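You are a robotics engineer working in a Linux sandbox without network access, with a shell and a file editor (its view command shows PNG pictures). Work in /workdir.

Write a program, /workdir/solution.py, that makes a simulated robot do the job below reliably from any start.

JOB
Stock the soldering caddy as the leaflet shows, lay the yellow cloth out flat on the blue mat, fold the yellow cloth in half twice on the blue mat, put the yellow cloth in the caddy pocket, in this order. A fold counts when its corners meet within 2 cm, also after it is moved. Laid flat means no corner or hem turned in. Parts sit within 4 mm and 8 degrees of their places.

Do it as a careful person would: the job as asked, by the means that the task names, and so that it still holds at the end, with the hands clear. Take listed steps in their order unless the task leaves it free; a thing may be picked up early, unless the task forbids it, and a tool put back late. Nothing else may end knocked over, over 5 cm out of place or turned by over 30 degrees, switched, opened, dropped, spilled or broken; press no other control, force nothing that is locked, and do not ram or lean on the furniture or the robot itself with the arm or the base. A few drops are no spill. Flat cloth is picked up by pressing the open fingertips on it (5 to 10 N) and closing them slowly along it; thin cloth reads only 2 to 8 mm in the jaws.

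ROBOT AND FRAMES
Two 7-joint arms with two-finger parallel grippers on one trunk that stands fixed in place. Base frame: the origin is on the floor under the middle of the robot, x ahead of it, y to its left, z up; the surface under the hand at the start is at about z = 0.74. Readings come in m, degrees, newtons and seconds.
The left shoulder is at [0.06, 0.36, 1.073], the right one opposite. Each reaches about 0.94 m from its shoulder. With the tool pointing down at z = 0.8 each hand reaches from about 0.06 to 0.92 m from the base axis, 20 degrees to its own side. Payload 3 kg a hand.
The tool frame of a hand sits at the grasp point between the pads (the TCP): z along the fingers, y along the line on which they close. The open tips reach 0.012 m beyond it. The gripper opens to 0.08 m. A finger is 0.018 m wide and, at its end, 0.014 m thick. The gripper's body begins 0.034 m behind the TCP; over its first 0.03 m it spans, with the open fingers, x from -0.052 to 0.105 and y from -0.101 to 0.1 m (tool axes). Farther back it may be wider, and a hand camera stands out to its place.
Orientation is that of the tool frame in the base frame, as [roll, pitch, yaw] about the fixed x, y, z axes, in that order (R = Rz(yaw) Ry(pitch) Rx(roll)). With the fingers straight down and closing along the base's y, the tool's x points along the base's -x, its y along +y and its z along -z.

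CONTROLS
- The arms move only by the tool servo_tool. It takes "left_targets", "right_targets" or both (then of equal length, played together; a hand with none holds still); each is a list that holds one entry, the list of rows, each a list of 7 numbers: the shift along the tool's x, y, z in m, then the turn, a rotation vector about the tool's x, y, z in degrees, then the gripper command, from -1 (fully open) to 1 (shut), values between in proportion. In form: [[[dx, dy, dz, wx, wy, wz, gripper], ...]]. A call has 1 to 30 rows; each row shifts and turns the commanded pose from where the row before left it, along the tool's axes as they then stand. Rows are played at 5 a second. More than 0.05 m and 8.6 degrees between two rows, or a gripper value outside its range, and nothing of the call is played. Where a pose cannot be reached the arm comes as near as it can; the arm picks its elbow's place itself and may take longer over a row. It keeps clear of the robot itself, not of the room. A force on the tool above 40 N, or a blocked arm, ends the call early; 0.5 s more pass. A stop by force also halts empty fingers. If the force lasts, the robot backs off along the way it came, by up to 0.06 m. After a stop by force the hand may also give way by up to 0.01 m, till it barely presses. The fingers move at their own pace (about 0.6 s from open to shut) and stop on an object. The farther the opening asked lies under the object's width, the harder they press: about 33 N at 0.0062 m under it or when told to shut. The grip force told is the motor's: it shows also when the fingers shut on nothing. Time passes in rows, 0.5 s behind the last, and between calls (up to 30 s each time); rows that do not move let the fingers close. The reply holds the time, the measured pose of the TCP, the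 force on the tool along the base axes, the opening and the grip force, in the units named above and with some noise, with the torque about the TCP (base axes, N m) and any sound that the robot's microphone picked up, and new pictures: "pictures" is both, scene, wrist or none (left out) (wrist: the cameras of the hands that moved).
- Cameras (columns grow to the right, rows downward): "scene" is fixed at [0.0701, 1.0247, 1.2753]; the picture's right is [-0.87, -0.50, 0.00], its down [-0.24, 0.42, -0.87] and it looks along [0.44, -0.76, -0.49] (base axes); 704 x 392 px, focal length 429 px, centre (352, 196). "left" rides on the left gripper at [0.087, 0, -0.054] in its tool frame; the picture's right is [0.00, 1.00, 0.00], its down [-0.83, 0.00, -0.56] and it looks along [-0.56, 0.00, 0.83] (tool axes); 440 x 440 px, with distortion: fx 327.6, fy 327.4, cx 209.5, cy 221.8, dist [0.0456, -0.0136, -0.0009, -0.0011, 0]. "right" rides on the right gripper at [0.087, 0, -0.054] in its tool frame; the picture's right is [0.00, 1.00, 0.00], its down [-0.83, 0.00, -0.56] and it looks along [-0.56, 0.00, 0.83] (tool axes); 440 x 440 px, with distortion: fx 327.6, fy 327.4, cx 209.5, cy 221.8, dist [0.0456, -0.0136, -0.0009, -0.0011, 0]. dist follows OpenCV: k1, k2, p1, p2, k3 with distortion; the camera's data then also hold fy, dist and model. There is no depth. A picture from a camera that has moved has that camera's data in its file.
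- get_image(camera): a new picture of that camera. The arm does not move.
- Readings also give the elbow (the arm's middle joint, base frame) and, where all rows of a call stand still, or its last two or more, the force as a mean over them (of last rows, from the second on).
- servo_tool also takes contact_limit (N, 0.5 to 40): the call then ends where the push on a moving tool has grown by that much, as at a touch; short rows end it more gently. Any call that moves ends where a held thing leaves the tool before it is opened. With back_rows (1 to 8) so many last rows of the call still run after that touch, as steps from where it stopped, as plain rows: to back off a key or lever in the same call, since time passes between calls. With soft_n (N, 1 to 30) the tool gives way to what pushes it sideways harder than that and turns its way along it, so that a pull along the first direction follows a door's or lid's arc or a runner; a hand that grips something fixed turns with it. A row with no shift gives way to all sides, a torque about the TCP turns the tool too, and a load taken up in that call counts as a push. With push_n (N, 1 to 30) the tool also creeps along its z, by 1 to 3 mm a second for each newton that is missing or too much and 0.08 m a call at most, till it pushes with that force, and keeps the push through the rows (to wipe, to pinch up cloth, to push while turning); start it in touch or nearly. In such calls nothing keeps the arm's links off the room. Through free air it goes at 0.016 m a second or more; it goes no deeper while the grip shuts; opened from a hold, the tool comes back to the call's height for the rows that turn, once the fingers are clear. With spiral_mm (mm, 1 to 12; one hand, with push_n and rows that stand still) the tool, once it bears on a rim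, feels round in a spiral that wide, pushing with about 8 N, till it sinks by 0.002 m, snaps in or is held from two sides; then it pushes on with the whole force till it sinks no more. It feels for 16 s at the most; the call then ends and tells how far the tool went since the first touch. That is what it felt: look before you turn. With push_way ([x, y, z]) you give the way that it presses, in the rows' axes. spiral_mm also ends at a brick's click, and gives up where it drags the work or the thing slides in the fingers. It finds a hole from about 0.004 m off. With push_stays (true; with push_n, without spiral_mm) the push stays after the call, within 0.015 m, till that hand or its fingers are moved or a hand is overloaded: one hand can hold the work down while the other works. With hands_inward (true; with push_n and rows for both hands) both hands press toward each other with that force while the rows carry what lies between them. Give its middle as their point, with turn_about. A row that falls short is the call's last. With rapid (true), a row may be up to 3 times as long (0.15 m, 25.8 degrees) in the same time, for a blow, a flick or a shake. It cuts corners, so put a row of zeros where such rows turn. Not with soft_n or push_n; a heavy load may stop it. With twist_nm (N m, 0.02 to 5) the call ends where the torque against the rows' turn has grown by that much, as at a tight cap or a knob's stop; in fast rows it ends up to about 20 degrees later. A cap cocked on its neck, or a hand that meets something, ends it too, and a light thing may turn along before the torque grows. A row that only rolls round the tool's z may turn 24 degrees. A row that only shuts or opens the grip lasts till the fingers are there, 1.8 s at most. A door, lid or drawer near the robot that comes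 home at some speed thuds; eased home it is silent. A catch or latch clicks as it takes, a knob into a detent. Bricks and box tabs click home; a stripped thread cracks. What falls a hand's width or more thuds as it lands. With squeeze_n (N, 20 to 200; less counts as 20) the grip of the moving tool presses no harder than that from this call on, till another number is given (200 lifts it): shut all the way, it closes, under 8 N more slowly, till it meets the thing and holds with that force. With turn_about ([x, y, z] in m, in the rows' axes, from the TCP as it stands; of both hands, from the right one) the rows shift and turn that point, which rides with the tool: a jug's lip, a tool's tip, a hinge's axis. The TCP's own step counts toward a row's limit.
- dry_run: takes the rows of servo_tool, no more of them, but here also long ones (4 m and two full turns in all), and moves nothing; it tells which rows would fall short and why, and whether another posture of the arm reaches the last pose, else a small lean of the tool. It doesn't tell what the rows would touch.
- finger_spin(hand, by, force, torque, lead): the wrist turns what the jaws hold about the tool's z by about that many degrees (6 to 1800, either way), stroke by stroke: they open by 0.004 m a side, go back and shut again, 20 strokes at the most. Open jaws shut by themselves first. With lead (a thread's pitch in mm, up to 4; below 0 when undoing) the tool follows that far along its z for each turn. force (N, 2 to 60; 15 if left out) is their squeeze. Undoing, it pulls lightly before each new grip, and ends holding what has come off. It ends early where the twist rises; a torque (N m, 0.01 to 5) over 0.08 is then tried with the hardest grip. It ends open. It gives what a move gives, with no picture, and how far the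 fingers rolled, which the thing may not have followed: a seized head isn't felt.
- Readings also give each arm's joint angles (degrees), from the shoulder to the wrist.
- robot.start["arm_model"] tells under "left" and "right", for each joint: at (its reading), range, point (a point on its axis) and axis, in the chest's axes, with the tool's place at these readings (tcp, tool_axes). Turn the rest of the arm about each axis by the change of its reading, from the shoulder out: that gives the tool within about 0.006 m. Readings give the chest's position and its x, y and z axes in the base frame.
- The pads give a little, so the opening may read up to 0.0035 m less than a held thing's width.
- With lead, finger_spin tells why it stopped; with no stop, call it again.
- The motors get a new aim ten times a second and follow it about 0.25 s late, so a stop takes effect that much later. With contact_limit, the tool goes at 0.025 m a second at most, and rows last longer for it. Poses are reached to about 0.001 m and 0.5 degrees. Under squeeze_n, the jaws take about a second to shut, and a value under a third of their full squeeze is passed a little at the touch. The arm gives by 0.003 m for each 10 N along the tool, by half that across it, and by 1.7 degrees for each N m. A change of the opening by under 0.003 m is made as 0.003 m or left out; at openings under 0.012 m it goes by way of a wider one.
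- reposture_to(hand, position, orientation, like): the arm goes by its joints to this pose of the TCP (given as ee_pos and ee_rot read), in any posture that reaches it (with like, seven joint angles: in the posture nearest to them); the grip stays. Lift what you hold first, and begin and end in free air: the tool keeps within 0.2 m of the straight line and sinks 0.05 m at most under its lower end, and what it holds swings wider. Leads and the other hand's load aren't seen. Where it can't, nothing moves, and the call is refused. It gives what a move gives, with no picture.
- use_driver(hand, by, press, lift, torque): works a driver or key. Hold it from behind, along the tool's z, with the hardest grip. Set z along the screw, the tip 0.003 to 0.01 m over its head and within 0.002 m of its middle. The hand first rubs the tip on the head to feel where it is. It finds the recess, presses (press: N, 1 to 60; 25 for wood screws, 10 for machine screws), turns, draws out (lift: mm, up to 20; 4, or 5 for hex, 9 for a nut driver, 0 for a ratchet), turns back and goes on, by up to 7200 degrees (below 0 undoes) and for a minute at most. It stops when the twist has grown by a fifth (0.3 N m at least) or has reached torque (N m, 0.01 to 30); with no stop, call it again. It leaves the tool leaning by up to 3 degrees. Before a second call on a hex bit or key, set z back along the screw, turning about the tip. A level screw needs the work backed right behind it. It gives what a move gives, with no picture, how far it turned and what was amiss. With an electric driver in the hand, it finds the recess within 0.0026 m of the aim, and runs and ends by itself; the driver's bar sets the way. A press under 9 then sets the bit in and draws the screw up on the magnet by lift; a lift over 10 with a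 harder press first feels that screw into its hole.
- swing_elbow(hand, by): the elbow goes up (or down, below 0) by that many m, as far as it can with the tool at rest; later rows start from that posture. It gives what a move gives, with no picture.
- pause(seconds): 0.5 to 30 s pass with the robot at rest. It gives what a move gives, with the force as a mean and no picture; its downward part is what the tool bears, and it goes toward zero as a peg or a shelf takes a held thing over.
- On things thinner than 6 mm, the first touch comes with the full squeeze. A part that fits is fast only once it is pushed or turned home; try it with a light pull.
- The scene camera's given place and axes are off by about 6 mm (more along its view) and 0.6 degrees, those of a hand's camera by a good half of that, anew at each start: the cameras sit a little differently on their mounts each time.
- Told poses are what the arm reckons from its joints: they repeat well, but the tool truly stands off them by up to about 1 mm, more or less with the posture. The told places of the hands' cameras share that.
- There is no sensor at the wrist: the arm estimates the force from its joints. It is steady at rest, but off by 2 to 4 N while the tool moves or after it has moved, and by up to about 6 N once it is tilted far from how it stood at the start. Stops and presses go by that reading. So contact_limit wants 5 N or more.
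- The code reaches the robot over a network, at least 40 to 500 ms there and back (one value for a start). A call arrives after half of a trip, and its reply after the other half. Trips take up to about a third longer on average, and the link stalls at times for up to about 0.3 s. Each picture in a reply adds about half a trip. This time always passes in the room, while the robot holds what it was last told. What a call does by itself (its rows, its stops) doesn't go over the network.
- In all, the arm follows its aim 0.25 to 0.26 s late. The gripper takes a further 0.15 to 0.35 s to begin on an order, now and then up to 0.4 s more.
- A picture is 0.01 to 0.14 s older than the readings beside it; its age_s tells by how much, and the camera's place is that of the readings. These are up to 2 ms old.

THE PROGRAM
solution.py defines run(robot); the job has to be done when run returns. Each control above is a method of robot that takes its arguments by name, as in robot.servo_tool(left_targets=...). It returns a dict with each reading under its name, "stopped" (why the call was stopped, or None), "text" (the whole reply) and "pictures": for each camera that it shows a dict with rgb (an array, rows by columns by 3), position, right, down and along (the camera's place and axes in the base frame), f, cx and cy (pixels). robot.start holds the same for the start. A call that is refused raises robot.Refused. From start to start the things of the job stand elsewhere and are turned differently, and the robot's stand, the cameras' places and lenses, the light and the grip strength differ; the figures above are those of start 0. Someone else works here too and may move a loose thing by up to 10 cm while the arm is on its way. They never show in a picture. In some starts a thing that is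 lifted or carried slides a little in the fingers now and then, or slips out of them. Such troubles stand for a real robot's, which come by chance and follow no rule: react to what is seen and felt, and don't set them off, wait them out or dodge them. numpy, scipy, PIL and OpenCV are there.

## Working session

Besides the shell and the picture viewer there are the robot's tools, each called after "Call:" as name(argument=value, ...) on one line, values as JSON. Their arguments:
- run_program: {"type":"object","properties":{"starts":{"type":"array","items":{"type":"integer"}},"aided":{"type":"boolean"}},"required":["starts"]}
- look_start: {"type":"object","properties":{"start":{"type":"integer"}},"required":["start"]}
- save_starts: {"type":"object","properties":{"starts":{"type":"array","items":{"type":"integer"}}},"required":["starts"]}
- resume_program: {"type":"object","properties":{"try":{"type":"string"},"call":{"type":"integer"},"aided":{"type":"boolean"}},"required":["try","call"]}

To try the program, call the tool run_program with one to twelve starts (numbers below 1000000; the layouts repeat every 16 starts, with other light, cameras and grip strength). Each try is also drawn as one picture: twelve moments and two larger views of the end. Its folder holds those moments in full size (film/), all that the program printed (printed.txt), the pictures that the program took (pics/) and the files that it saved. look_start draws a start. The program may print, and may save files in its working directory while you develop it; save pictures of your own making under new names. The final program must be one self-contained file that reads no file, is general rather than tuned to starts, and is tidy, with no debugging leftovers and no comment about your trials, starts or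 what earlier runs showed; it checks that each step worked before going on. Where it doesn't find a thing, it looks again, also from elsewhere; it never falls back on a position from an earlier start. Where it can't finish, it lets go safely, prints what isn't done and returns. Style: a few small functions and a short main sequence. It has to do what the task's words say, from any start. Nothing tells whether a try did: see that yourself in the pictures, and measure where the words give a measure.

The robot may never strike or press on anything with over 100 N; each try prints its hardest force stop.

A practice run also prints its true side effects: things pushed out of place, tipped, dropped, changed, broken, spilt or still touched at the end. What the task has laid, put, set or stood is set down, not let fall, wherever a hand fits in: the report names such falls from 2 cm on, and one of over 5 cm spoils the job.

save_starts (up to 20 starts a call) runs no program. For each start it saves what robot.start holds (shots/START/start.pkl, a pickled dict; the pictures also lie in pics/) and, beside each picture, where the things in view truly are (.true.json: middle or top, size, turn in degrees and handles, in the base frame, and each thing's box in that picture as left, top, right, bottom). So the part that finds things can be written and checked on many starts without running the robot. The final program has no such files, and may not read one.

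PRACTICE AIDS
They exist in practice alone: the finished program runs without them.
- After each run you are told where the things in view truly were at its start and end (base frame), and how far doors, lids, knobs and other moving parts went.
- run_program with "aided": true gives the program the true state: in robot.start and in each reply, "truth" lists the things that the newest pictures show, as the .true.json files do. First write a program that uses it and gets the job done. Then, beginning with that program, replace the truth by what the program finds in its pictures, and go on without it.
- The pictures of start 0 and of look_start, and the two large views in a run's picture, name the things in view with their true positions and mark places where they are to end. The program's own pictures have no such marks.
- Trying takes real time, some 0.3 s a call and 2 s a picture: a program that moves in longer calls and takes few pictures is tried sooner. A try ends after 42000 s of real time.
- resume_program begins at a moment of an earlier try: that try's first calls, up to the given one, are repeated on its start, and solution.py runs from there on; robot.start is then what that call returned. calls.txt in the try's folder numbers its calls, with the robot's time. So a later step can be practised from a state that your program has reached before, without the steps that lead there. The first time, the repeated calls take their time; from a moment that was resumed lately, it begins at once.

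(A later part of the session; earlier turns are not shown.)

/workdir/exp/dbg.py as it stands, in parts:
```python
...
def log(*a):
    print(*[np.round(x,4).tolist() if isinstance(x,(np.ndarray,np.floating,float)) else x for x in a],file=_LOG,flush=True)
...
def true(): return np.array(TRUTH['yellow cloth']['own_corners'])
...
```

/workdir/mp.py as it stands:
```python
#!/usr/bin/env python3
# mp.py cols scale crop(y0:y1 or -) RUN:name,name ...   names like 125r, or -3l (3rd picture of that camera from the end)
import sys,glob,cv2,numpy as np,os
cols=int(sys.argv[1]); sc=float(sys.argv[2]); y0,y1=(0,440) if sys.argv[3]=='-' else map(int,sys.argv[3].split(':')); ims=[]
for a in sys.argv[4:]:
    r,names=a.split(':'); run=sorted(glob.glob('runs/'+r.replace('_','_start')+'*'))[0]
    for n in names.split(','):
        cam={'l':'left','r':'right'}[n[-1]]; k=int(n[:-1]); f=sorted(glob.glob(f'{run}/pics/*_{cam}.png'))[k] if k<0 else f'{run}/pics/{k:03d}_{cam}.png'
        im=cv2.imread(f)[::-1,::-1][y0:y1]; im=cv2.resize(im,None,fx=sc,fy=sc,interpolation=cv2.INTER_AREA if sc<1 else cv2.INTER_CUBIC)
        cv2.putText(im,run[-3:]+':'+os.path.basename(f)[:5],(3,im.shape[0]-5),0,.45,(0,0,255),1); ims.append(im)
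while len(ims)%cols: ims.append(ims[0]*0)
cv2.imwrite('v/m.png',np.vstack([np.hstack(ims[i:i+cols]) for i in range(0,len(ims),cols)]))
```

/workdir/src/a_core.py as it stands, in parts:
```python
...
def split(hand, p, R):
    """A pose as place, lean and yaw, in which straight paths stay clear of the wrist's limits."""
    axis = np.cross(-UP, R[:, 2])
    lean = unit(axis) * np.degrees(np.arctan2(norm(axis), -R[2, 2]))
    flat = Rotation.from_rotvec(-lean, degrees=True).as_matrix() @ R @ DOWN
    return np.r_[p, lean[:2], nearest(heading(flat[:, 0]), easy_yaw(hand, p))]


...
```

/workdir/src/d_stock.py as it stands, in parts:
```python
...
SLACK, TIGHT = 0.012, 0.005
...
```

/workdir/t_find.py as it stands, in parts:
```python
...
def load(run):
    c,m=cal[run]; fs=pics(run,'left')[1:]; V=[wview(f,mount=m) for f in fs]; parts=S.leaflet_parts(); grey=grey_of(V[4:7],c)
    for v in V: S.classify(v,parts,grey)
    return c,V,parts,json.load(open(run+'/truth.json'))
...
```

```bash
cd /workdir && python3 - <<'E'
import json,glob,numpy as np
for L in range(16):
    T={}
    for g in glob.glob(f'shots/{L}/pics/*.true.json'):
        d=json.load(open(g)); d=d if isinstance(d,list) else d.get('things',[])
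        for t in d: T[t['name']]=t
    if L==0: print(list(T))
    b=[t for n,t in T.items() if 'board' in n][0]; c=b.get('centre') or b.get('top'); x0,ye=c[0]-.185,c[1]-.25
    out=[]
    for n,t in T.items():
        p=t.get('centre') or t.get('top')
        if p and (p[1]<ye-.40 or 'leaflet' in n) and p[2]<1.0 and 'cloth' not in n: out.append((n[:12],round(p[0]-x0,2),round(p[1]-ye,2),t.get('size'),t.get('turn',t.get('yaw'))))
    print(L,out)
E
```

```text
['cleaner bottle', 'flux bottle', 'solder paste jar', 'solder tube', 'tip tinner pot', 'solder mask bottle', 'swab box', 'braid box', 'yellow cloth', 'blue mat', 'caddy pocket', 'soldering caddy', 'caddy board', 'caddy leaflet']
0 [('caddy leafle', 0.51, 0.07, [0.42, 0.193, 0.265], -92.0)]
1 [('caddy leafle', 0.52, 0.14, [0.42, 0.193, 0.265], -104.0)]
2 [('caddy leafle', 0.51, 0.26, [0.42, 0.193, 0.265], -91.0)]
3 [('caddy leafle', 0.49, 0.08, [0.42, 0.193, 0.265], -83.0)]
4 []
5 [('caddy leafle', 0.52, 0.23, [0.42, 0.193, 0.265], -98.0)]
6 [('caddy leafle', 0.52, 0.14, [0.42, 0.193, 0.265], -92.0)]
7 [('caddy leafle', 0.51, 0.09, [0.42, 0.193, 0.265], -83.0)]
8 [('caddy leafle', 0.5, 0.09, [0.42, 0.193, 0.265], -98.0)]
9 [('caddy leafle', 0.51, 0.3, [0.42, 0.193, 0.265], -83.0)]
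10 [('caddy leafle', 0.51, 0.26, [0.42, 0.193, 0.265], -93.0)]
11 [('caddy leafle', 0.49, 0.25, [0.42, 0.193, 0.265], -91.0)]
12 [('caddy leafle', 0.5, 0.14, [0.42, 0.193, 0.265], -90.0)]
13 [('caddy leafle', 0.52, 0.25, [0.42, 0.193, 0.265], -91.0)]
14 [('caddy leafle', 0.51, 0.26, [0.42, 0.193, 0.265], -88.0)]
15 [('caddy leafle', 0.51, 0.26, [0.42, 0.193, 0.265], -86.0)]
```

```bash
cd /workdir && cat lc.sh; for s in 578 580 582 619 637; do ./lc.sh 038 $s | cut -c1-170; done | head -150
```

```text
#!/bin/bash
# lc.sh RUN START.. : compact cloth log
R=$1; shift
for s in "$@"; do echo "== $s"; python3 - runs/${R}_start$s/log.txt <<'P'
import sys,re,numpy as np
out=''
for l in open(sys.argv[1]):
    l=l.rstrip()
    if l.startswith(('state','close')):
        c=np.array(eval(l[6:l.index(' open')])); o=l.split('open ')[1].split()[0]
        if l.startswith('state'): out+='\n%s'%o
        elif float(o)>.6: out+=' >%s'%o
        if float(o)>.85: out+=' z%s s%d'%(''.join('%d,'%round((z-.74)*1000) for z in c[:,2])[:-1],1000*min(np.linalg.norm(c[i]-c[i-1]) for i in range(4)))
    elif l.startswith('  flat?'):
        a=re.findall(r'-?[0-9.]+(?:e-?\d+)?',l[7:]); a=list(map(float,a))
        if a[0]>.84: out+=' [a%.2f %d,%d m%d d%d]'%(a[0],a[1]*1000,a[2]*1000,max(a[3:7])*1000,a[7]*1000)
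    elif l.startswith('  plan'): out+=' P%.1f'%float(l.split()[1])
    elif l.startswith('  sweep'): out+=' SW'+l.split()[1][0]+('top' if 'True' in l else '')
    elif l.startswith('pinched'): out+=' w'+'/'.join('%.1f'%(float(x)*1000) for x in re.findall(r' w ([0-9.]+)',l))
    elif l.startswith('tightened'): a=l.split(); out+=' T%s-%s'%(a[1][2:],a[3][2:])
    elif 'laid flipped' in l: out+=' F' if 'True' in l else ' N'
    elif 'PINCH FAILED' in l: out+=' FAILED'
    elif l.startswith('  STOP'): out+=' !left' if 'left the tool' in l else '' if 'changed by as much' in l else ' !force'
    elif l.startswith('  SHORT'): out+=' short'
    elif l.startswith('  wipe'): out+='~' if float(l.split()[-1])>0 else '~x'
    elif 'ridge margins' in l: out+=' rm%d'%(1000*min(eval(l[l.index('['):])))
    elif l.startswith('AIM'): out+='\n   '+l.replace('.0,',',').replace('.0]',']').replace(', ',',')[:70]
    elif l.startswith(('ONCE','TWICE','POCKET','stack gaps')): out+=' '+re.sub(r' xy .*\]\] ',' ',l).replace(', ',',').split(' top')[0]
    elif 'folded?' in l: out+=l.replace('.0,',',').replace('.0]',']').replace(', ',',')[1:]
print(out[1:])
P
done
== 578
short
0.29
0.29 SWr w3.4
0.32 P-0.1 !left w6.5/0.0 FAILED
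0.33 P-0.1 w2.3/3.0 T196-256 F short
0.5 P1.0 w8.0/0.0 FAILED short
0.47 P0.2 !left w3.0/4.6 T183-227 N
0.44 SWr w3.4 short
0.27 SWr w6.5 short
0.32 P0.6 !left w4.2/3.4 T142-272 F
0.39 P0.1 short !force w4.6/3.0 T249-263 N
== 580
0.32
0.32 P-0.2 w1.8/2.6 T110-157 N
0.72 P1.0 !left w2.9/2.3 T187-235 F
0.86 z1,12,8,2 s256 [a0.86 289,260 m35 d27] P2.7 w2.9/2.9 T260-273 F
1.0 z6,1,11,16 s288 [a0.98 289,295 m4 d2]~~~~x >1.0 z6,1,10,15 s289 rm-6 [a1.00 292,296 m3 d2] P1.8 !force w1.8/3.1 T273-283 N
0.98 z5,1,1,12 s280 [a0.97 288,295 m10 d9]~~~~ >0.99 z4,1,7,12 s290 rm7 [a0.99 291,296 m3 d4]
   AIM off [0.4,-0.3] len [292,295] z [4,12,7,1] w 0.044 open 0.99 w2.3/0.0 FAILED
0.95 z5,1,8,12 s260 [a0.94 280,295 m16 d15]~ short~~~ >0.95 z4,1,8,12 s262 rm2 [a0.95 280,297 m10 d10] P2.2 !force !force w2.9/3.4 T269-274 N
0.9 z1,1,7,12 s236 [a0.91 268,294 m3 d3]~~~~x >0.91 z1,4,7,12 s232 rm-6 [a0.91 266,296 m3 d3] P2.2 !left w7.8/5.2 !left T267-297 F short
0.32 SWr w6.5
== 582
short
0.24
0.24 SWr w3.5
0.32 P0.2 w3.9/3.4 T158-241 N
0.31 SWr w3.6
0.37 P-0.0 w2.7/2.3 T149-170 F
0.56 P0.5 w2.9/3.2 T171-234 F
0.96 z15,10,10,1 s264 [a0.96 293,288 m19 d15]~~~~ short >1.0 z12,1,10,1 s282 rm-6 [a1.00 294,293 m7 d5] P0.6 w2.9/2.7 T150-154 F
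0.83 P1.1 w2.5/2.6 T147-158 F
0.69 P0.5 w8.7/3.6 T139-135 F
0.57 SWr w2.6
== 619
short
0.2
0.2 SWr w3.8
0.36 P0.6 !left w4.6/3.0 T201-239 N
0.37 P-0.3 !left w3.4/3.8 T153-160 N
0.3 SWr w4.2 short
0.47 P0.0 !force w3.4/3.4 !force T189-183 N
0.55 P1.2 short w2.7/3.0 T168-168 F
0.81 P1.2 w3.0/3.0 T181-183 N
0.72 P1.0 w3.8/6.5 T219-255 N
0.91 z1,2,1,1 s248 [a0.91 273,291 m21 d15]~~~~ >0.91 z1,2,1,1 s250 rm19 [a0.91 267,295 m5 d4] P2.8 w2.3/2.7 T256-267 F
== 637
0.27
0.27 SWr w3.6 short
0.36 P0.4 w3.0/4.6 T193-229 N
0.42 P0.5 w3.0/1.7 T244-271 F
0.91 z8,1,1,1 s252 [a0.91 283,286 m31 d23]~~~~ >0.92 z5,1,1,1 s255 rm-1 [a0.96 289,292 m18 d25] P2.4 !force !force w2.6/10.2 !left T272-313 N
0.33 SWr w4.6
0.33 P0.1 w3.0/0.0 FAILED
0.31 P-0.2 w2.0/5.0 T215-284 N
0.54 P0.5 short w2.6/1.7 T213-278 F
0.66 P1.5 w2.3/3.3 T244-280 F
```

```bash
cd /workdir && cat > t_ops.py <<'E'
# stats of spreads: t_ops.py RUN..
import sys,re,glob,numpy as np
R=[]
for run in sys.argv[1:]:
  for f in sorted(glob.glob(f'runs/{run}_start*/log.txt')):
    op=None; a=None
    for l in open(f):
        if l.startswith('state'):
            b=float(l.split('open ')[1].split()[0])
            if op and 'kind' in op: op['to']=b; R.append(op)
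            op={'from':b,'f':f[5:17],'stop':0}
        elif op is None: continue
        elif l.startswith('  plan'): op['worth']=float(l.split()[1]); op['kind']='P'
        elif l.startswith('  sweep'): op['kind']='SW'
        elif l.startswith('pinched') and 'w' not in op:
            op['w']=[float(x)*1000 for x in re.findall(r' w ([0-9.]+)',l)]; m=re.search(r'stretch \[(.*?)\]',l); op['st']=min(map(float,m[1].split())) if m else np.nan
        elif 'laid flipped' in l: op['flip']='True' in l
        elif l.startswith('  STOP') and 'changed by as much' not in l: op['stop']+=1
        elif l.startswith('AIM'): op=None
P=[o for o in R if o['kind']=='P' and 'flip' in o]
def show(t,S):
    if S: print('%-34s n%3d  from %.2f to %.2f  gain>.12: %2d  loss<-.05: %2d  >=.97: %d'%(t,len(S),np.mean([o['from'] for o in S]),np.mean([o['to'] for o in S]),sum(o['to']-o['from']>.12 for o in S),sum(o['to']-o['from']<-.05 for o in S),sum(o['to']>=.97 for o in S)))
for lo,hi in((0,.45),(.45,.8),(.8,1.1)):
    S=[o for o in P if lo<=o['from']<hi]
    for fl in (True,False): show(f'{lo}-{hi} flip {fl}',[o for o in S if o['flip']==fl])
    for a,b in((0,3.15),(3.15,4.5),(4.5,99)): show(f'   wmax {a}-{b}',[o for o in S if a<=max(o['w'])<b])
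    for a,b in((-1,.1),(.1,.5),(.5,1.3),(1.3,2.4),(2.4,9)): show(f'   worth {a}-{b}',[o for o in S if a<=o['worth']<b])
    show('   stops',[o for o in S if o['stop']]); show('   no stops',[o for o in S if not o['stop']])
show('sweeps',[o for o in R if o['kind']=='SW'])
E
python3 t_ops.py 028 033 038; grep -c "laid flipped" runs/02[48]*/log.txt runs/033*/log.txt | head -30 | tr '\n' ' '
```

```text
0-0.45 flip True                   n 13  from 0.36 to 0.54  gain>.12:  9  loss<-.05:  0  >=.97: 0
0-0.45 flip False                  n 21  from 0.36 to 0.51  gain>.12: 10  loss<-.05:  1  >=.97: 0
   wmax 0-3.15                     n  6  from 0.37 to 0.68  gain>.12:  6  loss<-.05:  0  >=.97: 0
   wmax 3.15-4.5                   n 18  from 0.36 to 0.50  gain>.12:  8  loss<-.05:  1  >=.97: 0
   wmax 4.5-99                     n 10  from 0.36 to 0.46  gain>.12:  5  loss<-.05:  0  >=.97: 0
   worth -1-0.1                    n 15  from 0.35 to 0.47  gain>.12:  9  loss<-.05:  1  >=.97: 0
   worth 0.1-0.5                   n 11  from 0.36 to 0.60  gain>.12:  7  loss<-.05:  0  >=.97: 0
   worth 0.5-1.3                   n  8  from 0.38 to 0.50  gain>.12:  3  loss<-.05:  0  >=.97: 0
   stops                           n  6  from 0.36 to 0.44  gain>.12:  1  loss<-.05:  1  >=.97: 0
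   no stops                        n 28  from 0.36 to 0.54  gain>.12: 18  loss<-.05:  0  >=.97: 0
0.45-0.8 flip True                 n 25  from 0.58 to 0.82  gain>.12: 20  loss<-.05:  1  >=.97: 3
0.45-0.8 flip False                n 17  from 0.56 to 0.67  gain>.12:  6  loss<-.05:  0  >=.97: 0
   wmax 0-3.15                     n 14  from 0.57 to 0.82  gain>.12: 12  loss<-.05:  0  >=.97: 1
   wmax 3.15-4.5                   n 15  from 0.57 to 0.75  gain>.12:  8  loss<-.05:  0  >=.97: 1
   wmax 4.5-99                     n 13  from 0.57 to 0.71  gain>.12:  6  loss<-.05:  1  >=.97: 1
   worth -1-0.1                    n  6  from 0.52 to 0.62  gain>.12:  2  loss<-.05:  0  >=.97: 0
   worth 0.1-0.5                   n  9  from 0.57 to 0.69  gain>.12:  5  loss<-.05:  0  >=.97: 0
   worth 0.5-1.3                   n 24  from 0.58 to 0.80  gain>.12: 16  loss<-.05:  1  >=.97: 2
   worth 1.3-2.4                   n  3  from 0.58 to 0.93  gain>.12:  3  loss<-.05:  0  >=.97: 1
   stops                           n 16  from 0.55 to 0.75  gain>.12:  9  loss<-.05:  0  >=.97: 1
   no stops                        n 26  from 0.58 to 0.76  gain>.12: 17  loss<-.05:  1  >=.97: 2
0.8-1.1 flip True                  n 16  from 0.91 to 0.90  gain>.12:  3  loss<-.05:  3  >=.97: 8
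0.8-1.1 flip False                 n 21  from 0.91 to 0.88  gain>.12:  0  loss<-.05:  4  >=.97: 2
   wmax 0-3.15                     n 16  from 0.90 to 0.90  gain>.12:  2  loss<-.05:  3  >=.97: 4
   wmax 3.15-4.5                   n 16  from 0.92 to 0.93  gain>.12:  0  loss<-.05:  2  >=.97: 5
   wmax 4.5-99                     n  5  from 0.90 to 0.70  gain>.12:  1  loss<-.05:  2  >=.97: 1
   worth -1-0.1                    n  2  from 0.90 to 0.79  gain>.12:  0  loss<-.05:  1  >=.97: 0
   worth 0.1-0.5                   n  2  from 0.93 to 0.93  gain>.12:  0  loss<-.05:  0  >=.97: 0
   worth 0.5-1.3                   n 12  from 0.89 to 0.89  gain>.12:  2  loss<-.05:  3  >=.97: 4
   worth 1.3-2.4                   n 15  from 0.92 to 0.86  gain>.12:  0  loss<-.05:  3  >=.97: 2
   worth 2.4-9                     n  6  from 0.92 to 0.98  gain>.12:  1  loss<-.05:  0  >=.97: 4
   stops                           n 14  from 0.93 to 0.83  gain>.12:  0  loss<-.05:  4  >=.97: 2
   no stops                        n 23  from 0.90 to 0.92  gain>.12:  3  loss<-.05:  3  >=.97: 8
sweeps                             n 60  from 0.32 to 0.37  gain>.12: 15  loss<-.05:  7  >=.97: 0
runs/024_start200/log.txt:0 runs/024_start211/log.txt:0 runs/024_start226/log.txt:0 runs/024_start245/log.txt:0 runs/024_start256/log.txt:0 runs/024_start276/log.txt:0 runs/024_start294/log.txt:0 runs/024_start314/log.txt:0 runs/024_start335/log.txt:0 runs/024_start337/log.txt:0 runs/024_start365/log.txt:0 runs/024_start375/log.txt:0 runs/028_start448/log.txt:0 runs/028_start450/log.txt:0 runs/028_start454/log.txt:0 runs/028_start465/log.txt:0 runs/028_start468/log.txt:0 runs/028_start474/log.txt:0 runs/028_start483/log.txt:0 runs/028_start488/log.txt:0 runs/028_start491/log.txt:0 runs/028_start505/log.txt:0 runs/028_start509/log.txt:0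 runs/028_start511/log.txt:0 runs/033_start515/log.txt:3 runs/033_start520/log.txt:5 runs/033_start525/log.txt:4 runs/033_start528/log.txt:8 runs/033_start533/log.txt:8 runs/033_start538/log.txt:7 
```

```bash
cd /workdir
grep -h "pinched Ridge 1" runs/03[38]*/log.txt | cut -c1-220; grep -B3 -A4 "pinched Ridge 1" runs/038_start580/log.txt | cut -c1-250; grep -h "  place" runs/038_start{576,578,580,582,593,595,600,602,619,623,631,637}/log.txt | awk 'NR%3==1' | cut -c1-200; grep -n "servo_tool" runs/038_start580/calls.txt | sed -n '1,2p' | cut -c1-200; grep -o -h "[a-z]* box[^;]*;" runs/038_start580/*.txt | head -5
```

```text
pinched Ridge 1 stretch [0.21 0.05] t 279.6 real 1335 | l [0.4863, -0.1734, 0.7538] F [-1.1, 1.5, 5.7] w 0.0032 | r [0.5412, -0.419, 0.7561] F [-0.9, 0.8, 5.0] w 0.0024
pinched Ridge 1 stretch [0.14 0.04] t 351.7 real 1788 | l [0.4331, -0.126, 0.7545] F [1.4, 0.3, -1.2] w 0.0028 | r [0.5287, -0.3559, 0.7566] F [0.6, -0.3, 0.5] w 0.0025
pinched Ridge 1 stretch [0.21 0.09] t 357.9 real 1690 | l [0.5546, -0.1146, 0.7542] F [0.1, 2.1, 5.0] w 0.0028 | r [0.618, -0.3532, 0.7545] F [3.0, 1.3, 5.3] w 0.0028
pinched Ridge 1 stretch [0.21 0.06] t 211.2 real 989 | l [0.4966, -0.1652, 0.7541] F [1.2, 0.1, 4.6] w 0.0029 | r [0.5577, -0.4084, 0.7563] F [-1.0, -0.2, 5.3] w 0.0026
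pinched Ridge 1 stretch [0.13 0.08] t 209.8 real 927 | l [0.5494, 0.0073, 0.7535] F [-0.9, 0.2, 4.6] w 0.0029 | r [0.5959, -0.2389, 0.7538] F [0.3, -0.5, 4.2] w 0.0026
pinched Ridge 1 stretch [0.22 0.04] t 401.4 real 2162 | l [0.5459, -0.1379, 0.754] F [-0.1, 0.8, 4.5] w 0.0026 | r [0.5547, -0.3874, 0.7562] F [-0.6, 0.2, 2.7] w 0.0024
pinched Ridge 1 stretch [0.26 0.06] t 343.0 real 1573 | l [0.5832, -0.1445, 0.7532] F [-1.5, -0.6, 6.3] w 0.0022 | r [0.5915, -0.399, 0.7539] F [0.9, 2.3, 4.5] w 0.0022
pinched Ridge 1 stretch [0.14 0.03] t 362.9 real 1397 | l [0.4408, -0.122, 0.7541] F [0.4, -1.8, 6.1] w 0.0023 | r [0.527, -0.3615, 0.7564] F [0.2, -0.2, 6.6] w 0.0
pinched Ridge 1 stretch [0.16 0.09] t 346.6 real 1406 | l [0.5214, -0.0669, 0.754] F [-1.1, 0.9, 5.7] w 0.0028 | r [0.6128, -0.3101, 0.7541] F [-2.2, 0.1, 5.1] w 0.0028
pinched Ridge 1 stretch [0.19 0.06] t 345.8 real 1336 | l [0.4919, -0.137, 0.7537] F [3.2, 0.1, 3.9] w 0.0025 | r [0.5602, -0.3849, 0.7561] F [-1.3, 0.1, 6.1] w 0.0022
pinched Ridge 1 stretch [0.13 0.03] t 547.0 real 2173 | l [0.4253, -0.1208, 0.7539] F [-0.9, 0.1, 7.3] w 0.0031 | r [0.5232, -0.3551, 0.7557] F [-1.0, -0.8, 4.8] w 0.0025
pinched Ridge 1 stretch [0.23 0.06] t 248.5 real 1004 | l [0.5225, -0.1664, 0.7544] F [0.1, -0.3, 5.0] w 0.0022 | r [0.5792, -0.4105, 0.7547] F [-1.6, -0.3, 4.1] w 0.0029
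pinched Ridge 1 stretch [0.2  0.04] t 534.1 real 2186 | l [0.5335, -0.108, 0.7538] F [-4.1, 0.7, 4.7] w 0.0032 | r [0.5553, -0.3641, 0.7562] F [0.3, 0.5, 4.5] w 0.0024
pinched Ridge 1 stretch [0.21 0.07] t 324.3 real 1289 | l [0.5227, -0.1326, 0.754] F [-1.4, 1.8, 7.4] w 0.0027 | r [0.5984, -0.3787, 0.7542] F [0.0, 0.4, 4.0] w 0.0027
  ridge margins [0.122, 0.011, 0.288, 0.067, 0.007]
  flat? 0.991 [0.2912, 0.2962] [0.0, 0.001, 0.003, 0.002] 0.0047
AIM off [0.4, -0.3] len [292.0, 295.0] z [4.0, 12.0, 7.0, 1.0] w 0.044 open 0.99
pinched Ridge 1 stretch [0.14 0.03] t 362.9 real 1397 | l [0.4408, -0.122, 0.7541] F [0.4, -1.8, 6.1] w 0.0023 | r [0.527, -0.3615, 0.7564] F [0.2, -0.2, 6.6] w 0.0
  PINCH FAILED
  unwind left [25.7, -31.5, -30.0, 153.5, -18.5, 56.1, -49.8] [25.7, -31.4, -30.1, 153.6, -18.6, 55.9, -49.9]
state [[0.555, -0.053, 0.745], [0.671, -0.327, 0.741], [0.403, -0.429, 0.748], [0.312, -0.146, 0.752]] open 0.95 top 0.754 
  flat? 0.937 [0.2801, 0.2957] [0.016, 0.004, 0.003, 0.003] 0.0157
  place [0.175, -0.18] 5.0 [0.009, 0.213, 0.041, 0.245, 0.037, 0.041, 0.512, 0.371, 0.206, 0.01, 0.011, 0.219, 0.163, 0.203, 0.055, 0.196, 0.089, 0.213, 0.253, 0.199, 0.204]
  place [0.24, -0.17] 8.0 [0.031, 0.119, 0.073, 0.198, 0.025, 0.067, 0.43, 0.408, 0.206, 0.014, 0.014, 0.275, 0.199, 0.206, 0.051, 0.144, 0.165, 0.177, 0.206, 0.154, 0.218]
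  place [0.22, -0.21] 23.0 [0.002, 0.11, 0.007, 0.279, 0.067, 0.006, 0.366, 0.3, 0.179, 0.0, 0.018, 0.272, 0.108, 0.144, 0.121, 0.108, 0.248, 0.284, 0.184, 0.146, 0.254]
  place [0.175, -0.185] 5.0 [0.01, 0.221, 0.021, 0.285, 0.043, 0.021, 0.511, 0.328, 0.198, 0.013, 0.01, 0.202, 0.125, 0.175, 0.061, 0.195, 0.093, 0.256, 0.237, 0.22, 0.199]
  place [0.205, -0.21] 23.0 [0.002, 0.129, 0.058, 0.174, 0.067, 0.04, 0.395, 0.392, 0.215, 0.007, 0.012, 0.277, 0.193, 0.191, 0.113, 0.113, 0.213, 0.195, 0.218, 0.163, 0.215]
  place [0.21, -0.18] 10.0 [0.001, 0.162, 0.007, 0.285, 0.035, 0.007, 0.441, 0.318, 0.227, 0.002, 0.0, 0.259, 0.115, 0.205, 0.057, 0.15, 0.163, 0.265, 0.23, 0.131, 0.207]
  place [0.22, -0.21] 23.0 [0.002, 0.11, 0.006, 0.279, 0.067, 0.004, 0.359, 0.302, 0.204, 0.009, 0.012, 0.278, 0.111, 0.168, 0.115, 0.101, 0.254, 0.283, 0.208, 0.147, 0.207]
  place [0.25, -0.165] 8.0 [0.025, 0.218, 0.041, 0.263, 0.023, 0.041, 0.502, 0.358, 0.222, 0.007, 0.01, 0.21, 0.157, 0.2, 0.039, 0.132, 0.102, 0.227, 0.254, 0.175, 0.21]
  place [0.255, -0.16] 5.0 [0.013, 0.19, 0.068, 0.198, 0.017, 0.066, 0.497, 0.404, 0.206, 0.012, 0.014, 0.251, 0.193, 0.206, 0.035, 0.142, 0.1, 0.182, 0.241, 0.163, 0.214]
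  place [0.29, -0.16] 5.0 [0.011, 0.174, 0.015, 0.285, 0.017, 0.012, 0.472, 0.337, 0.206, 0.018, 0.014, 0.256, 0.127, 0.206, 0.035, 0.122, 0.128, 0.247, 0.206, 0.14, 0.211]
  place [0.25, -0.19] 20.0 [0.007, 0.186, 0.046, 0.157, 0.045, 0.007, 0.448, 0.377, 0.201, 0.01, 0.02, 0.219, 0.186, 0.17, 0.087, 0.095, 0.163, 0.21, 0.206, 0.141, 0.217]
  place [0.18, -0.21] 3.0 [0.02, 0.207, 0.01, 0.285, 0.067, 0.01, 0.498, 0.326, 0.234, 0.024, 0.014, 0.228, 0.12, 0.218, 0.075, 0.189, 0.103, 0.258, 0.262, 0.261, 0.16]
1:1 1.3 s servo_tool
2:2 5.1 s servo_tool
```

```bash
cd /workdir && ls runs/038_start623/pics | grep png | sed -n '/^279/,$p' | tr '\n' ' '; ls runs/038_start593/pics | grep png | sed -n '/^193/,$p' | tr '\n' ' '; sed -n '/pinched Pinch 4/,$p' runs/038_start623/log.txt | cut -c1-200; sed -n '293,302p' runs/038_start623/calls.txt | cut -c1-200
```

```text
279_left.png 279_right.png 281_left.png 281_right.png 283_left.png 283_right.png 284_left.png 284_right.png 285_left.png 285_right.png 289_right.png 295_left.png 295_right.png 296_left.png 296_right.png 297_left.png 297_right.png 298_left.png 298_right.png 299_left.png 299_right.png 305_right.png 193_left.png 193_right.png 195_left.png 195_right.png 197_left.png 197_right.png 198_left.png 198_right.png 199_left.png 199_right.png 204_right.png 209_left.png 209_right.png 210_left.png 210_right.png 211_left.png 211_right.png 213_left.png 213_right.png 214_left.png 214_right.png 219_right.png pinched Pinch 4 stretch [0.24 0.13] t 626.8 real 2696 | l [0.5396, -0.1887, 0.7579] F [-3.5, -0.4, 8.5] w 0.0064 | r [0.6103, -0.2662, 0.7607] F [2.8, -4.5, 9.4] w 0.0048
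stack gaps [8, 12, 15, 17, 18, 20] xy [[625, -113], [623, -96], [626, -94], [620, -102]] z [1, 1, 8, 14] top 25 open 0.23
carried gaps [8, 12, 16, 17, 19, 19] xy [[623, -115], [616, -100], [617, -99], [610, -108]] z [1, 1, 9, 13] top 52 open 0.21
  pocket room [0.024000000208616257, 0.027000000700354576]
down gaps [6, 17, 64, 68, 79, 84] xy [[471, 15], [469, -2], [513, 69], [512, 64]] z [17, 16, 19, 22] top 47 open 0.22
  unwind left [-123.7, 43.7, 128.3, 152.2, -36.8, 63.6, -28.0] [34.9, -32.2, -31.7, 153.8, -19.8, 56.2, -41.5]
  unwind right [18.2, 20.3, 34.0, 100.5, -18.0, 84.3, -12.1] [65.7, 18.4, -19.8, 100.9, -2.7, 82.0, -23.4]
POCKET gaps [4, 17, 66, 69, 80, 83] xy [[472, 13], [470, -4], [518, 64], [518, 60]] z [16, 15, 20, 21] top 51 open 0.25
END t 652.3 real 2892 | l [0.43, 0.3407, 1.0203] F [-0.3, 1.2, 0.8] w 0.08 | r [0.4554, 0.0389, 1.0176] F [-0.1, -1.6, -0.8] w 0.08
```

```bash
cd /workdir && ./mp.py 6 0.6 - 038_623:281l,283l,284l,285l,289r,295l 038_593:195l,197l,198l,199l,204r,209l,210l,211l,213l,214l,219r,211r
```

```text
(no output)
```

View /workdir/v/m.png

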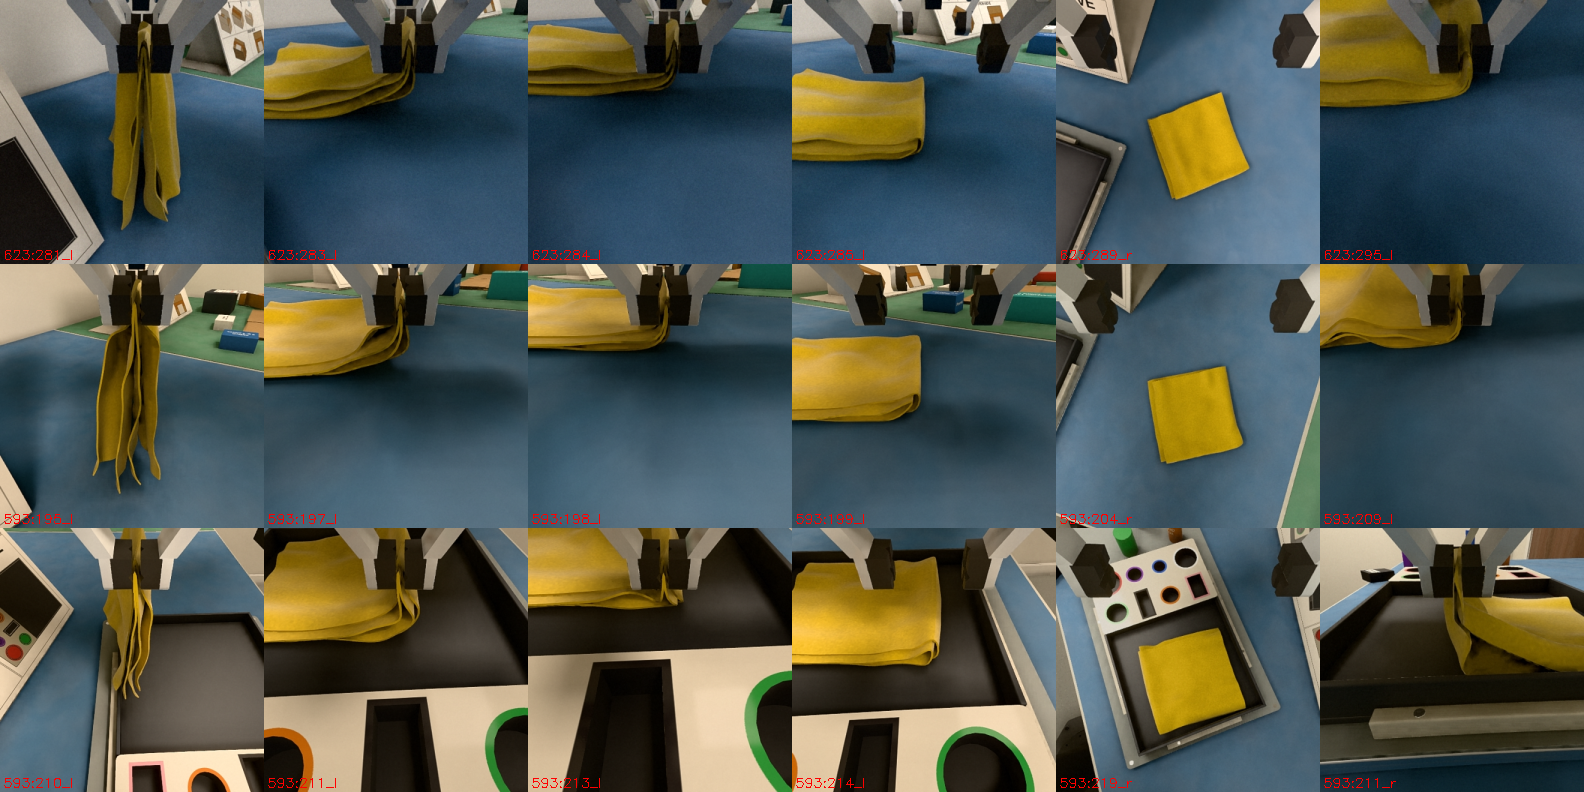

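```bash
cd /workdir
cat t_place.py; grep -n "def meet_bench" -A32 src/d_find.py src/d_stock.py | cut -c1-190; for s in 580 576 602 637 619 593; do ls runs/038_start$s/pics | grep right.png | head -8 | tr '\n' ' '; echo; done
```

```text
from off import *
import time
S.log=lambda *a: print(a[1].round(3),round(a[2]),(a[3]*1000).round().astype(int).tolist())
ims=[]
for run in sorted(glob.glob('runs/024_*')):
    s=int(run.split('start')[1]); T=start_truth(s); bc=T['caddy board']['centre']; c=(np.array([bc[0],bc[1]+.035,.772]),np.eye(3))
    f=[f for f in pics(run)[1:] if (v:=view(f)).at[2]>1.15 and v.R[2,2]<-.85][0]; v=wview(f)
    b=S.Bench(c,S.leaflet_parts(),[v]); b.grey=np.array([90.,90,90]); b.note(v)
    for p in b.parts: p.pose=b.seat(p,90)
    t=time.time(); ter=S.Terrain(b,b.solids()); print(s%16,b.corner,'%.1f'%(time.time()-t))
    a=S.best_place(ter,range(0,31,5),S.flat_margins); d=S.best_place(ter,range(30,61,5),S.strip_margins); print('%.1f'%(time.time()-t))
    im=cv2.applyColorMap(np.uint8(np.clip((b.heights(b.solids())-.74)*2500,0,255)),cv2.COLORMAP_JET)
    for cs in (S.corners_of(*a,S.SIDE,S.SIDE),S.corners_of(*d,S.SIDE,S.SIDE/2)): cv2.polylines(im,[np.int32(b.cells(cs)[:,::-1])],True,(255,255,255))
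    ims.append(im[::-1,::-1][20:340,230:])
grid(ims,3)
src/d_stock.py:30:def meet_bench(rig):
src/d_stock.py-31-    """Finds the caddy, uses its holes to set the cameras' mounts right, and finds the parts."""
src/d_stock.py-32-    parts = leaflet_parts()
src/d_stock.py-33-    rig.lift(HANDS, 0.3)
src/d_stock.py-34-    rig.travel("right", *RIGHT_REST)
src/d_stock.py-35-    for place in ((0.4, 0.25, 1.17), (0.4, 0.05, 1.17), (0.4, 0.5, 1.17), (0.48, 0.25, 1.12), (0.3, 0.25, 1.2)):
src/d_stock.py-36-        rig.go({"left": [(*camera_at(np.array(place), 0, 18), 0.08)]})
src/d_stock.py-37-        views = [rig.view("left")]
src/d_stock.py-38-        caddy = find_caddy(views[0], parts)
src/d_stock.py-39-        if caddy:
src/d_stock.py-40-            break
src/d_stock.py-41-    else:
src/d_stock.py-42-        raise Unfinished("the caddy was not found")
src/d_stock.py-43-    for yaw in SIDES[0]:
src/d_stock.py-44-        rig.go({"left": [(above(caddy[0], 0.17), tool(yaw))]})
src/d_stock.py-45-        views.append(rig.view("left"))
src/d_stock.py-46-    views += look_around(rig, caddy, SIDES[0])
src/d_stock.py-47-    caddy, rig.mount["left"] = fit_caddy(views[1:], parts, caddy, np.zeros(6), np.r_[0.01, 0.01, 0.0002, 0, 0, 0.05, MOUNT], (14, 8, 4, 2, 2))
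src/d_stock.py-48-    log("caddy", caddy[0], heading(caddy[1][:, 0]), rig.mount["left"])  #DEV
src/d_stock.py-49-    views[0].aim(rig.mount["left"])
src/d_stock.py-50-    bench = Bench(caddy, parts, views[-3:])
src/d_stock.py-51-    survey(bench, [bench.note(view) for view in views][-3:])
src/d_stock.py-52-    set_right_camera(rig, parts, caddy)
src/d_stock.py-53-    return bench
src/d_stock.py-54-
src/d_stock.py-55-
src/d_stock.py-56-def shows(view, part, others):
src/d_stock.py-57-    """The share of the part's upper body that has its colour in a picture; nan if it can't be seen there."""
src/d_stock.py-58-    spots = np.array([(x, y, part.shoulder - z) for x in (-0.004, 0.004) for y in (-0.004, 0.004) for z in (0.002, 0.008)])
src/d_stock.py-59-    return np.mean(sample(likeness(view, part, others), view.pixels(placed(spots, part.pose)), np.nan))
src/d_stock.py-60-
src/d_stock.py-61-
src/d_stock.py-62-def survey(bench, views):
000_right.png 031_right.png 033_right.png 036_right.png 045_right.png 050_right.png 057_right.png 059_right.png 
000_right.png 029_right.png 031_right.png 034_right.png 044_right.png 049_right.png 056_right.png 057_right.png 
000_right.png 030_right.png 032_right.png 035_right.png 044_right.png 049_right.png 054_right.png 058_right.png 
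000_right.png 027_right.png 030_right.png 032_right.png 041_right.png 046_right.png 052_right.png 057_right.png 
000_right.png 030_right.png 032_right.png 034_right.png 044_right.png 049_right.png 054_right.png 058_right.png 
000_right.png 030_right.png 032_right.png 034_right.png 046_right.png 051_right.png 056_right.png 062_right.png 
```

```bash
cd /workdir && ./mp.py 3 1 - 038_580:36r 038_576:34r 038_602:35r 038_637:32r 038_619:34r 038_593:34r; cat off.py | head -40
```

```text
# offline helpers: load solution.py as a module, load saved pictures as shots
import json,glob,os,cv2,numpy as np,importlib.util,sys
os.makedirs('/tmp/off',exist_ok=True); _c=os.getcwd(); os.chdir('/tmp/off')
spec=importlib.util.spec_from_file_location('S','/workdir/solution.py'); S=importlib.util.module_from_spec(spec); spec.loader.exec_module(S); os.chdir(_c)
def shot(f):
    j=json.load(open(f[:-3]+'json')); d={k:(np.array(v) if isinstance(v,list) else v) for k,v in j.items()}
    d['rgb']=np.ascontiguousarray(cv2.imread(f)[:,:,::-1]); return d
def view(f): return S.View(shot(f),np.zeros(6))
def start_truth(s):
    T={}
    for f in glob.glob(f'/workdir/shots/{s%16}/pics/*.true.json'):
        d=json.load(open(f)); d=d if isinstance(d,list) else d.get('things',d)
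        for t in d: T[t['name']]=t
    return T
def pics(run,cam='right'): return sorted(glob.glob(run+f'/pics/*{cam}.png'),key=lambda f:int(os.path.basename(f).split('_')[0]))
def grid(ims,cols,out='/workdir/v/m.png'):
    ims=list(ims)
    while len(ims)%cols: ims.append(ims[0]*0)
    cv2.imwrite(out,np.vstack([np.hstack(ims[i:i+cols]) for i in range(0,len(ims),cols)]))
def wview(f,opening=.08,mount=np.zeros(6)):
    s=shot(f); C=np.c_[s['right'],s['down'],s['along']]; T=np.array([[0,1,0],[-.829,0,-.559],[-.559,0,.829]]).T
    R=S.Rotation.from_matrix(C@T.T).as_matrix(); p=s['position']-R@S.LENS
    v=S.View(s,mount,p+S.fingers(opening)@R.T); v.tool=(p,R); return v
def draw(v,solids,im=None,k=2,col=(0,255,255)):
    if im is None: im=cv2.resize(v.shot['rgb'][:,:,::-1],None,fx=k,fy=k,interpolation=cv2.INTER_CUBIC)
    for c in solids: cv2.polylines(im,[cv2.convexHull(np.int32(((v.pixels(c)+.5)*k-.5)*16))],True,col,1,cv2.LINE_AA,shift=4)
    return im
```

View /workdir/v/m.png

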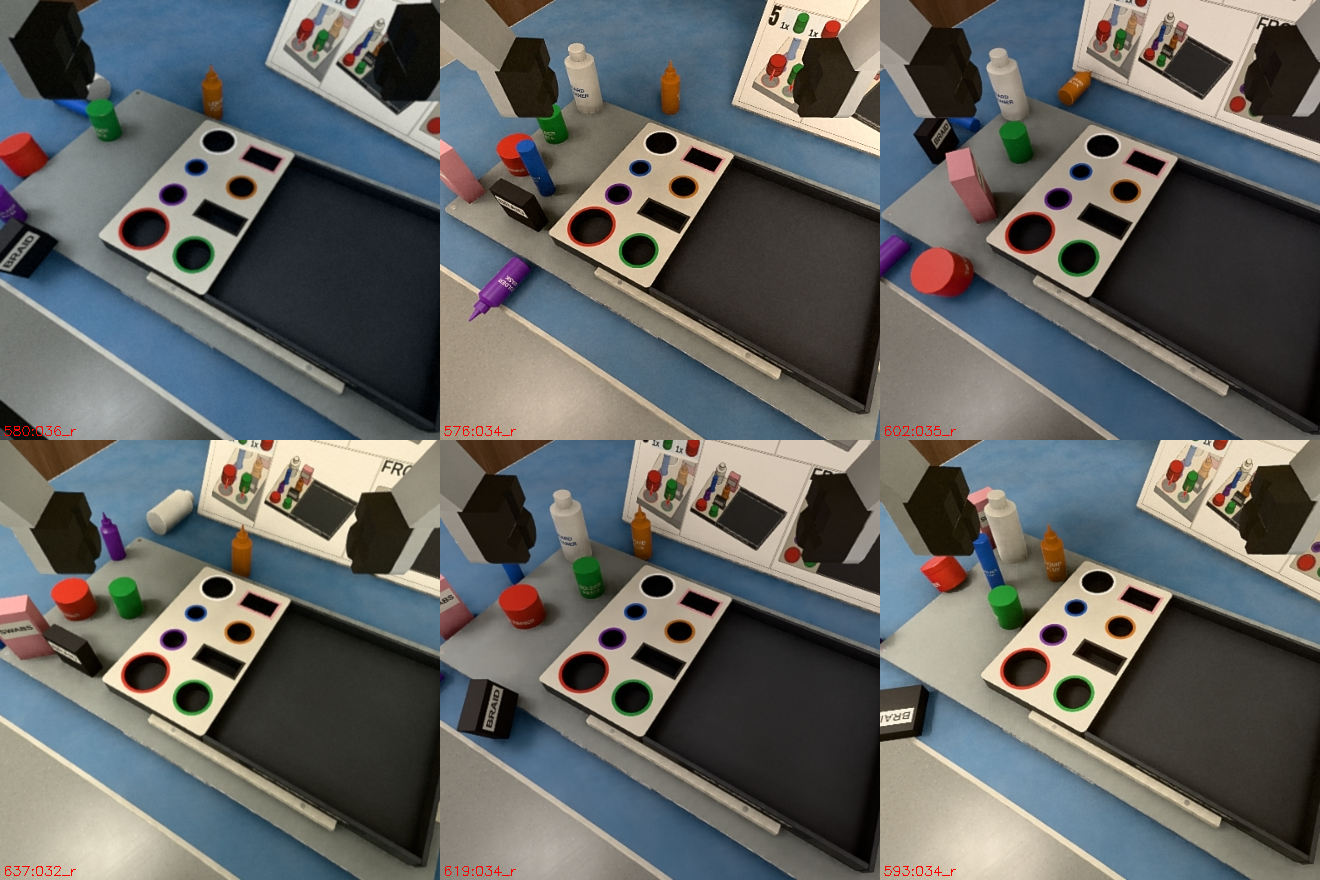

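```bash
cd /workdir && ./mp.py 4 0.8 - 038_580:45r 038_576:44r 038_602:44r 038_637:41r; python3 - <<'E'
import cv2,numpy as np
for f in ('runs/038_start580/pics/045_right.png','runs/038_start576/pics/044_right.png','runs/038_start602/pics/044_right.png','runs/038_start637/pics/041_right.png'):
    im=cv2.imread(f)[::-1,::-1,::-1]; print([im[y,x].tolist() for y,x in ((200,420),(150,430),(250,435),(300,100))])
E
```

```text
[[63, 103, 84], [73, 120, 95], [80, 120, 100], [59, 95, 125]]
[[77, 107, 79], [112, 157, 112], [111, 148, 110], [69, 94, 113]]
[[60, 91, 69], [79, 115, 86], [82, 112, 88], [50, 75, 97]]
[[12, 41, 46], [79, 119, 85], [75, 106, 76], [61, 88, 105]]
```

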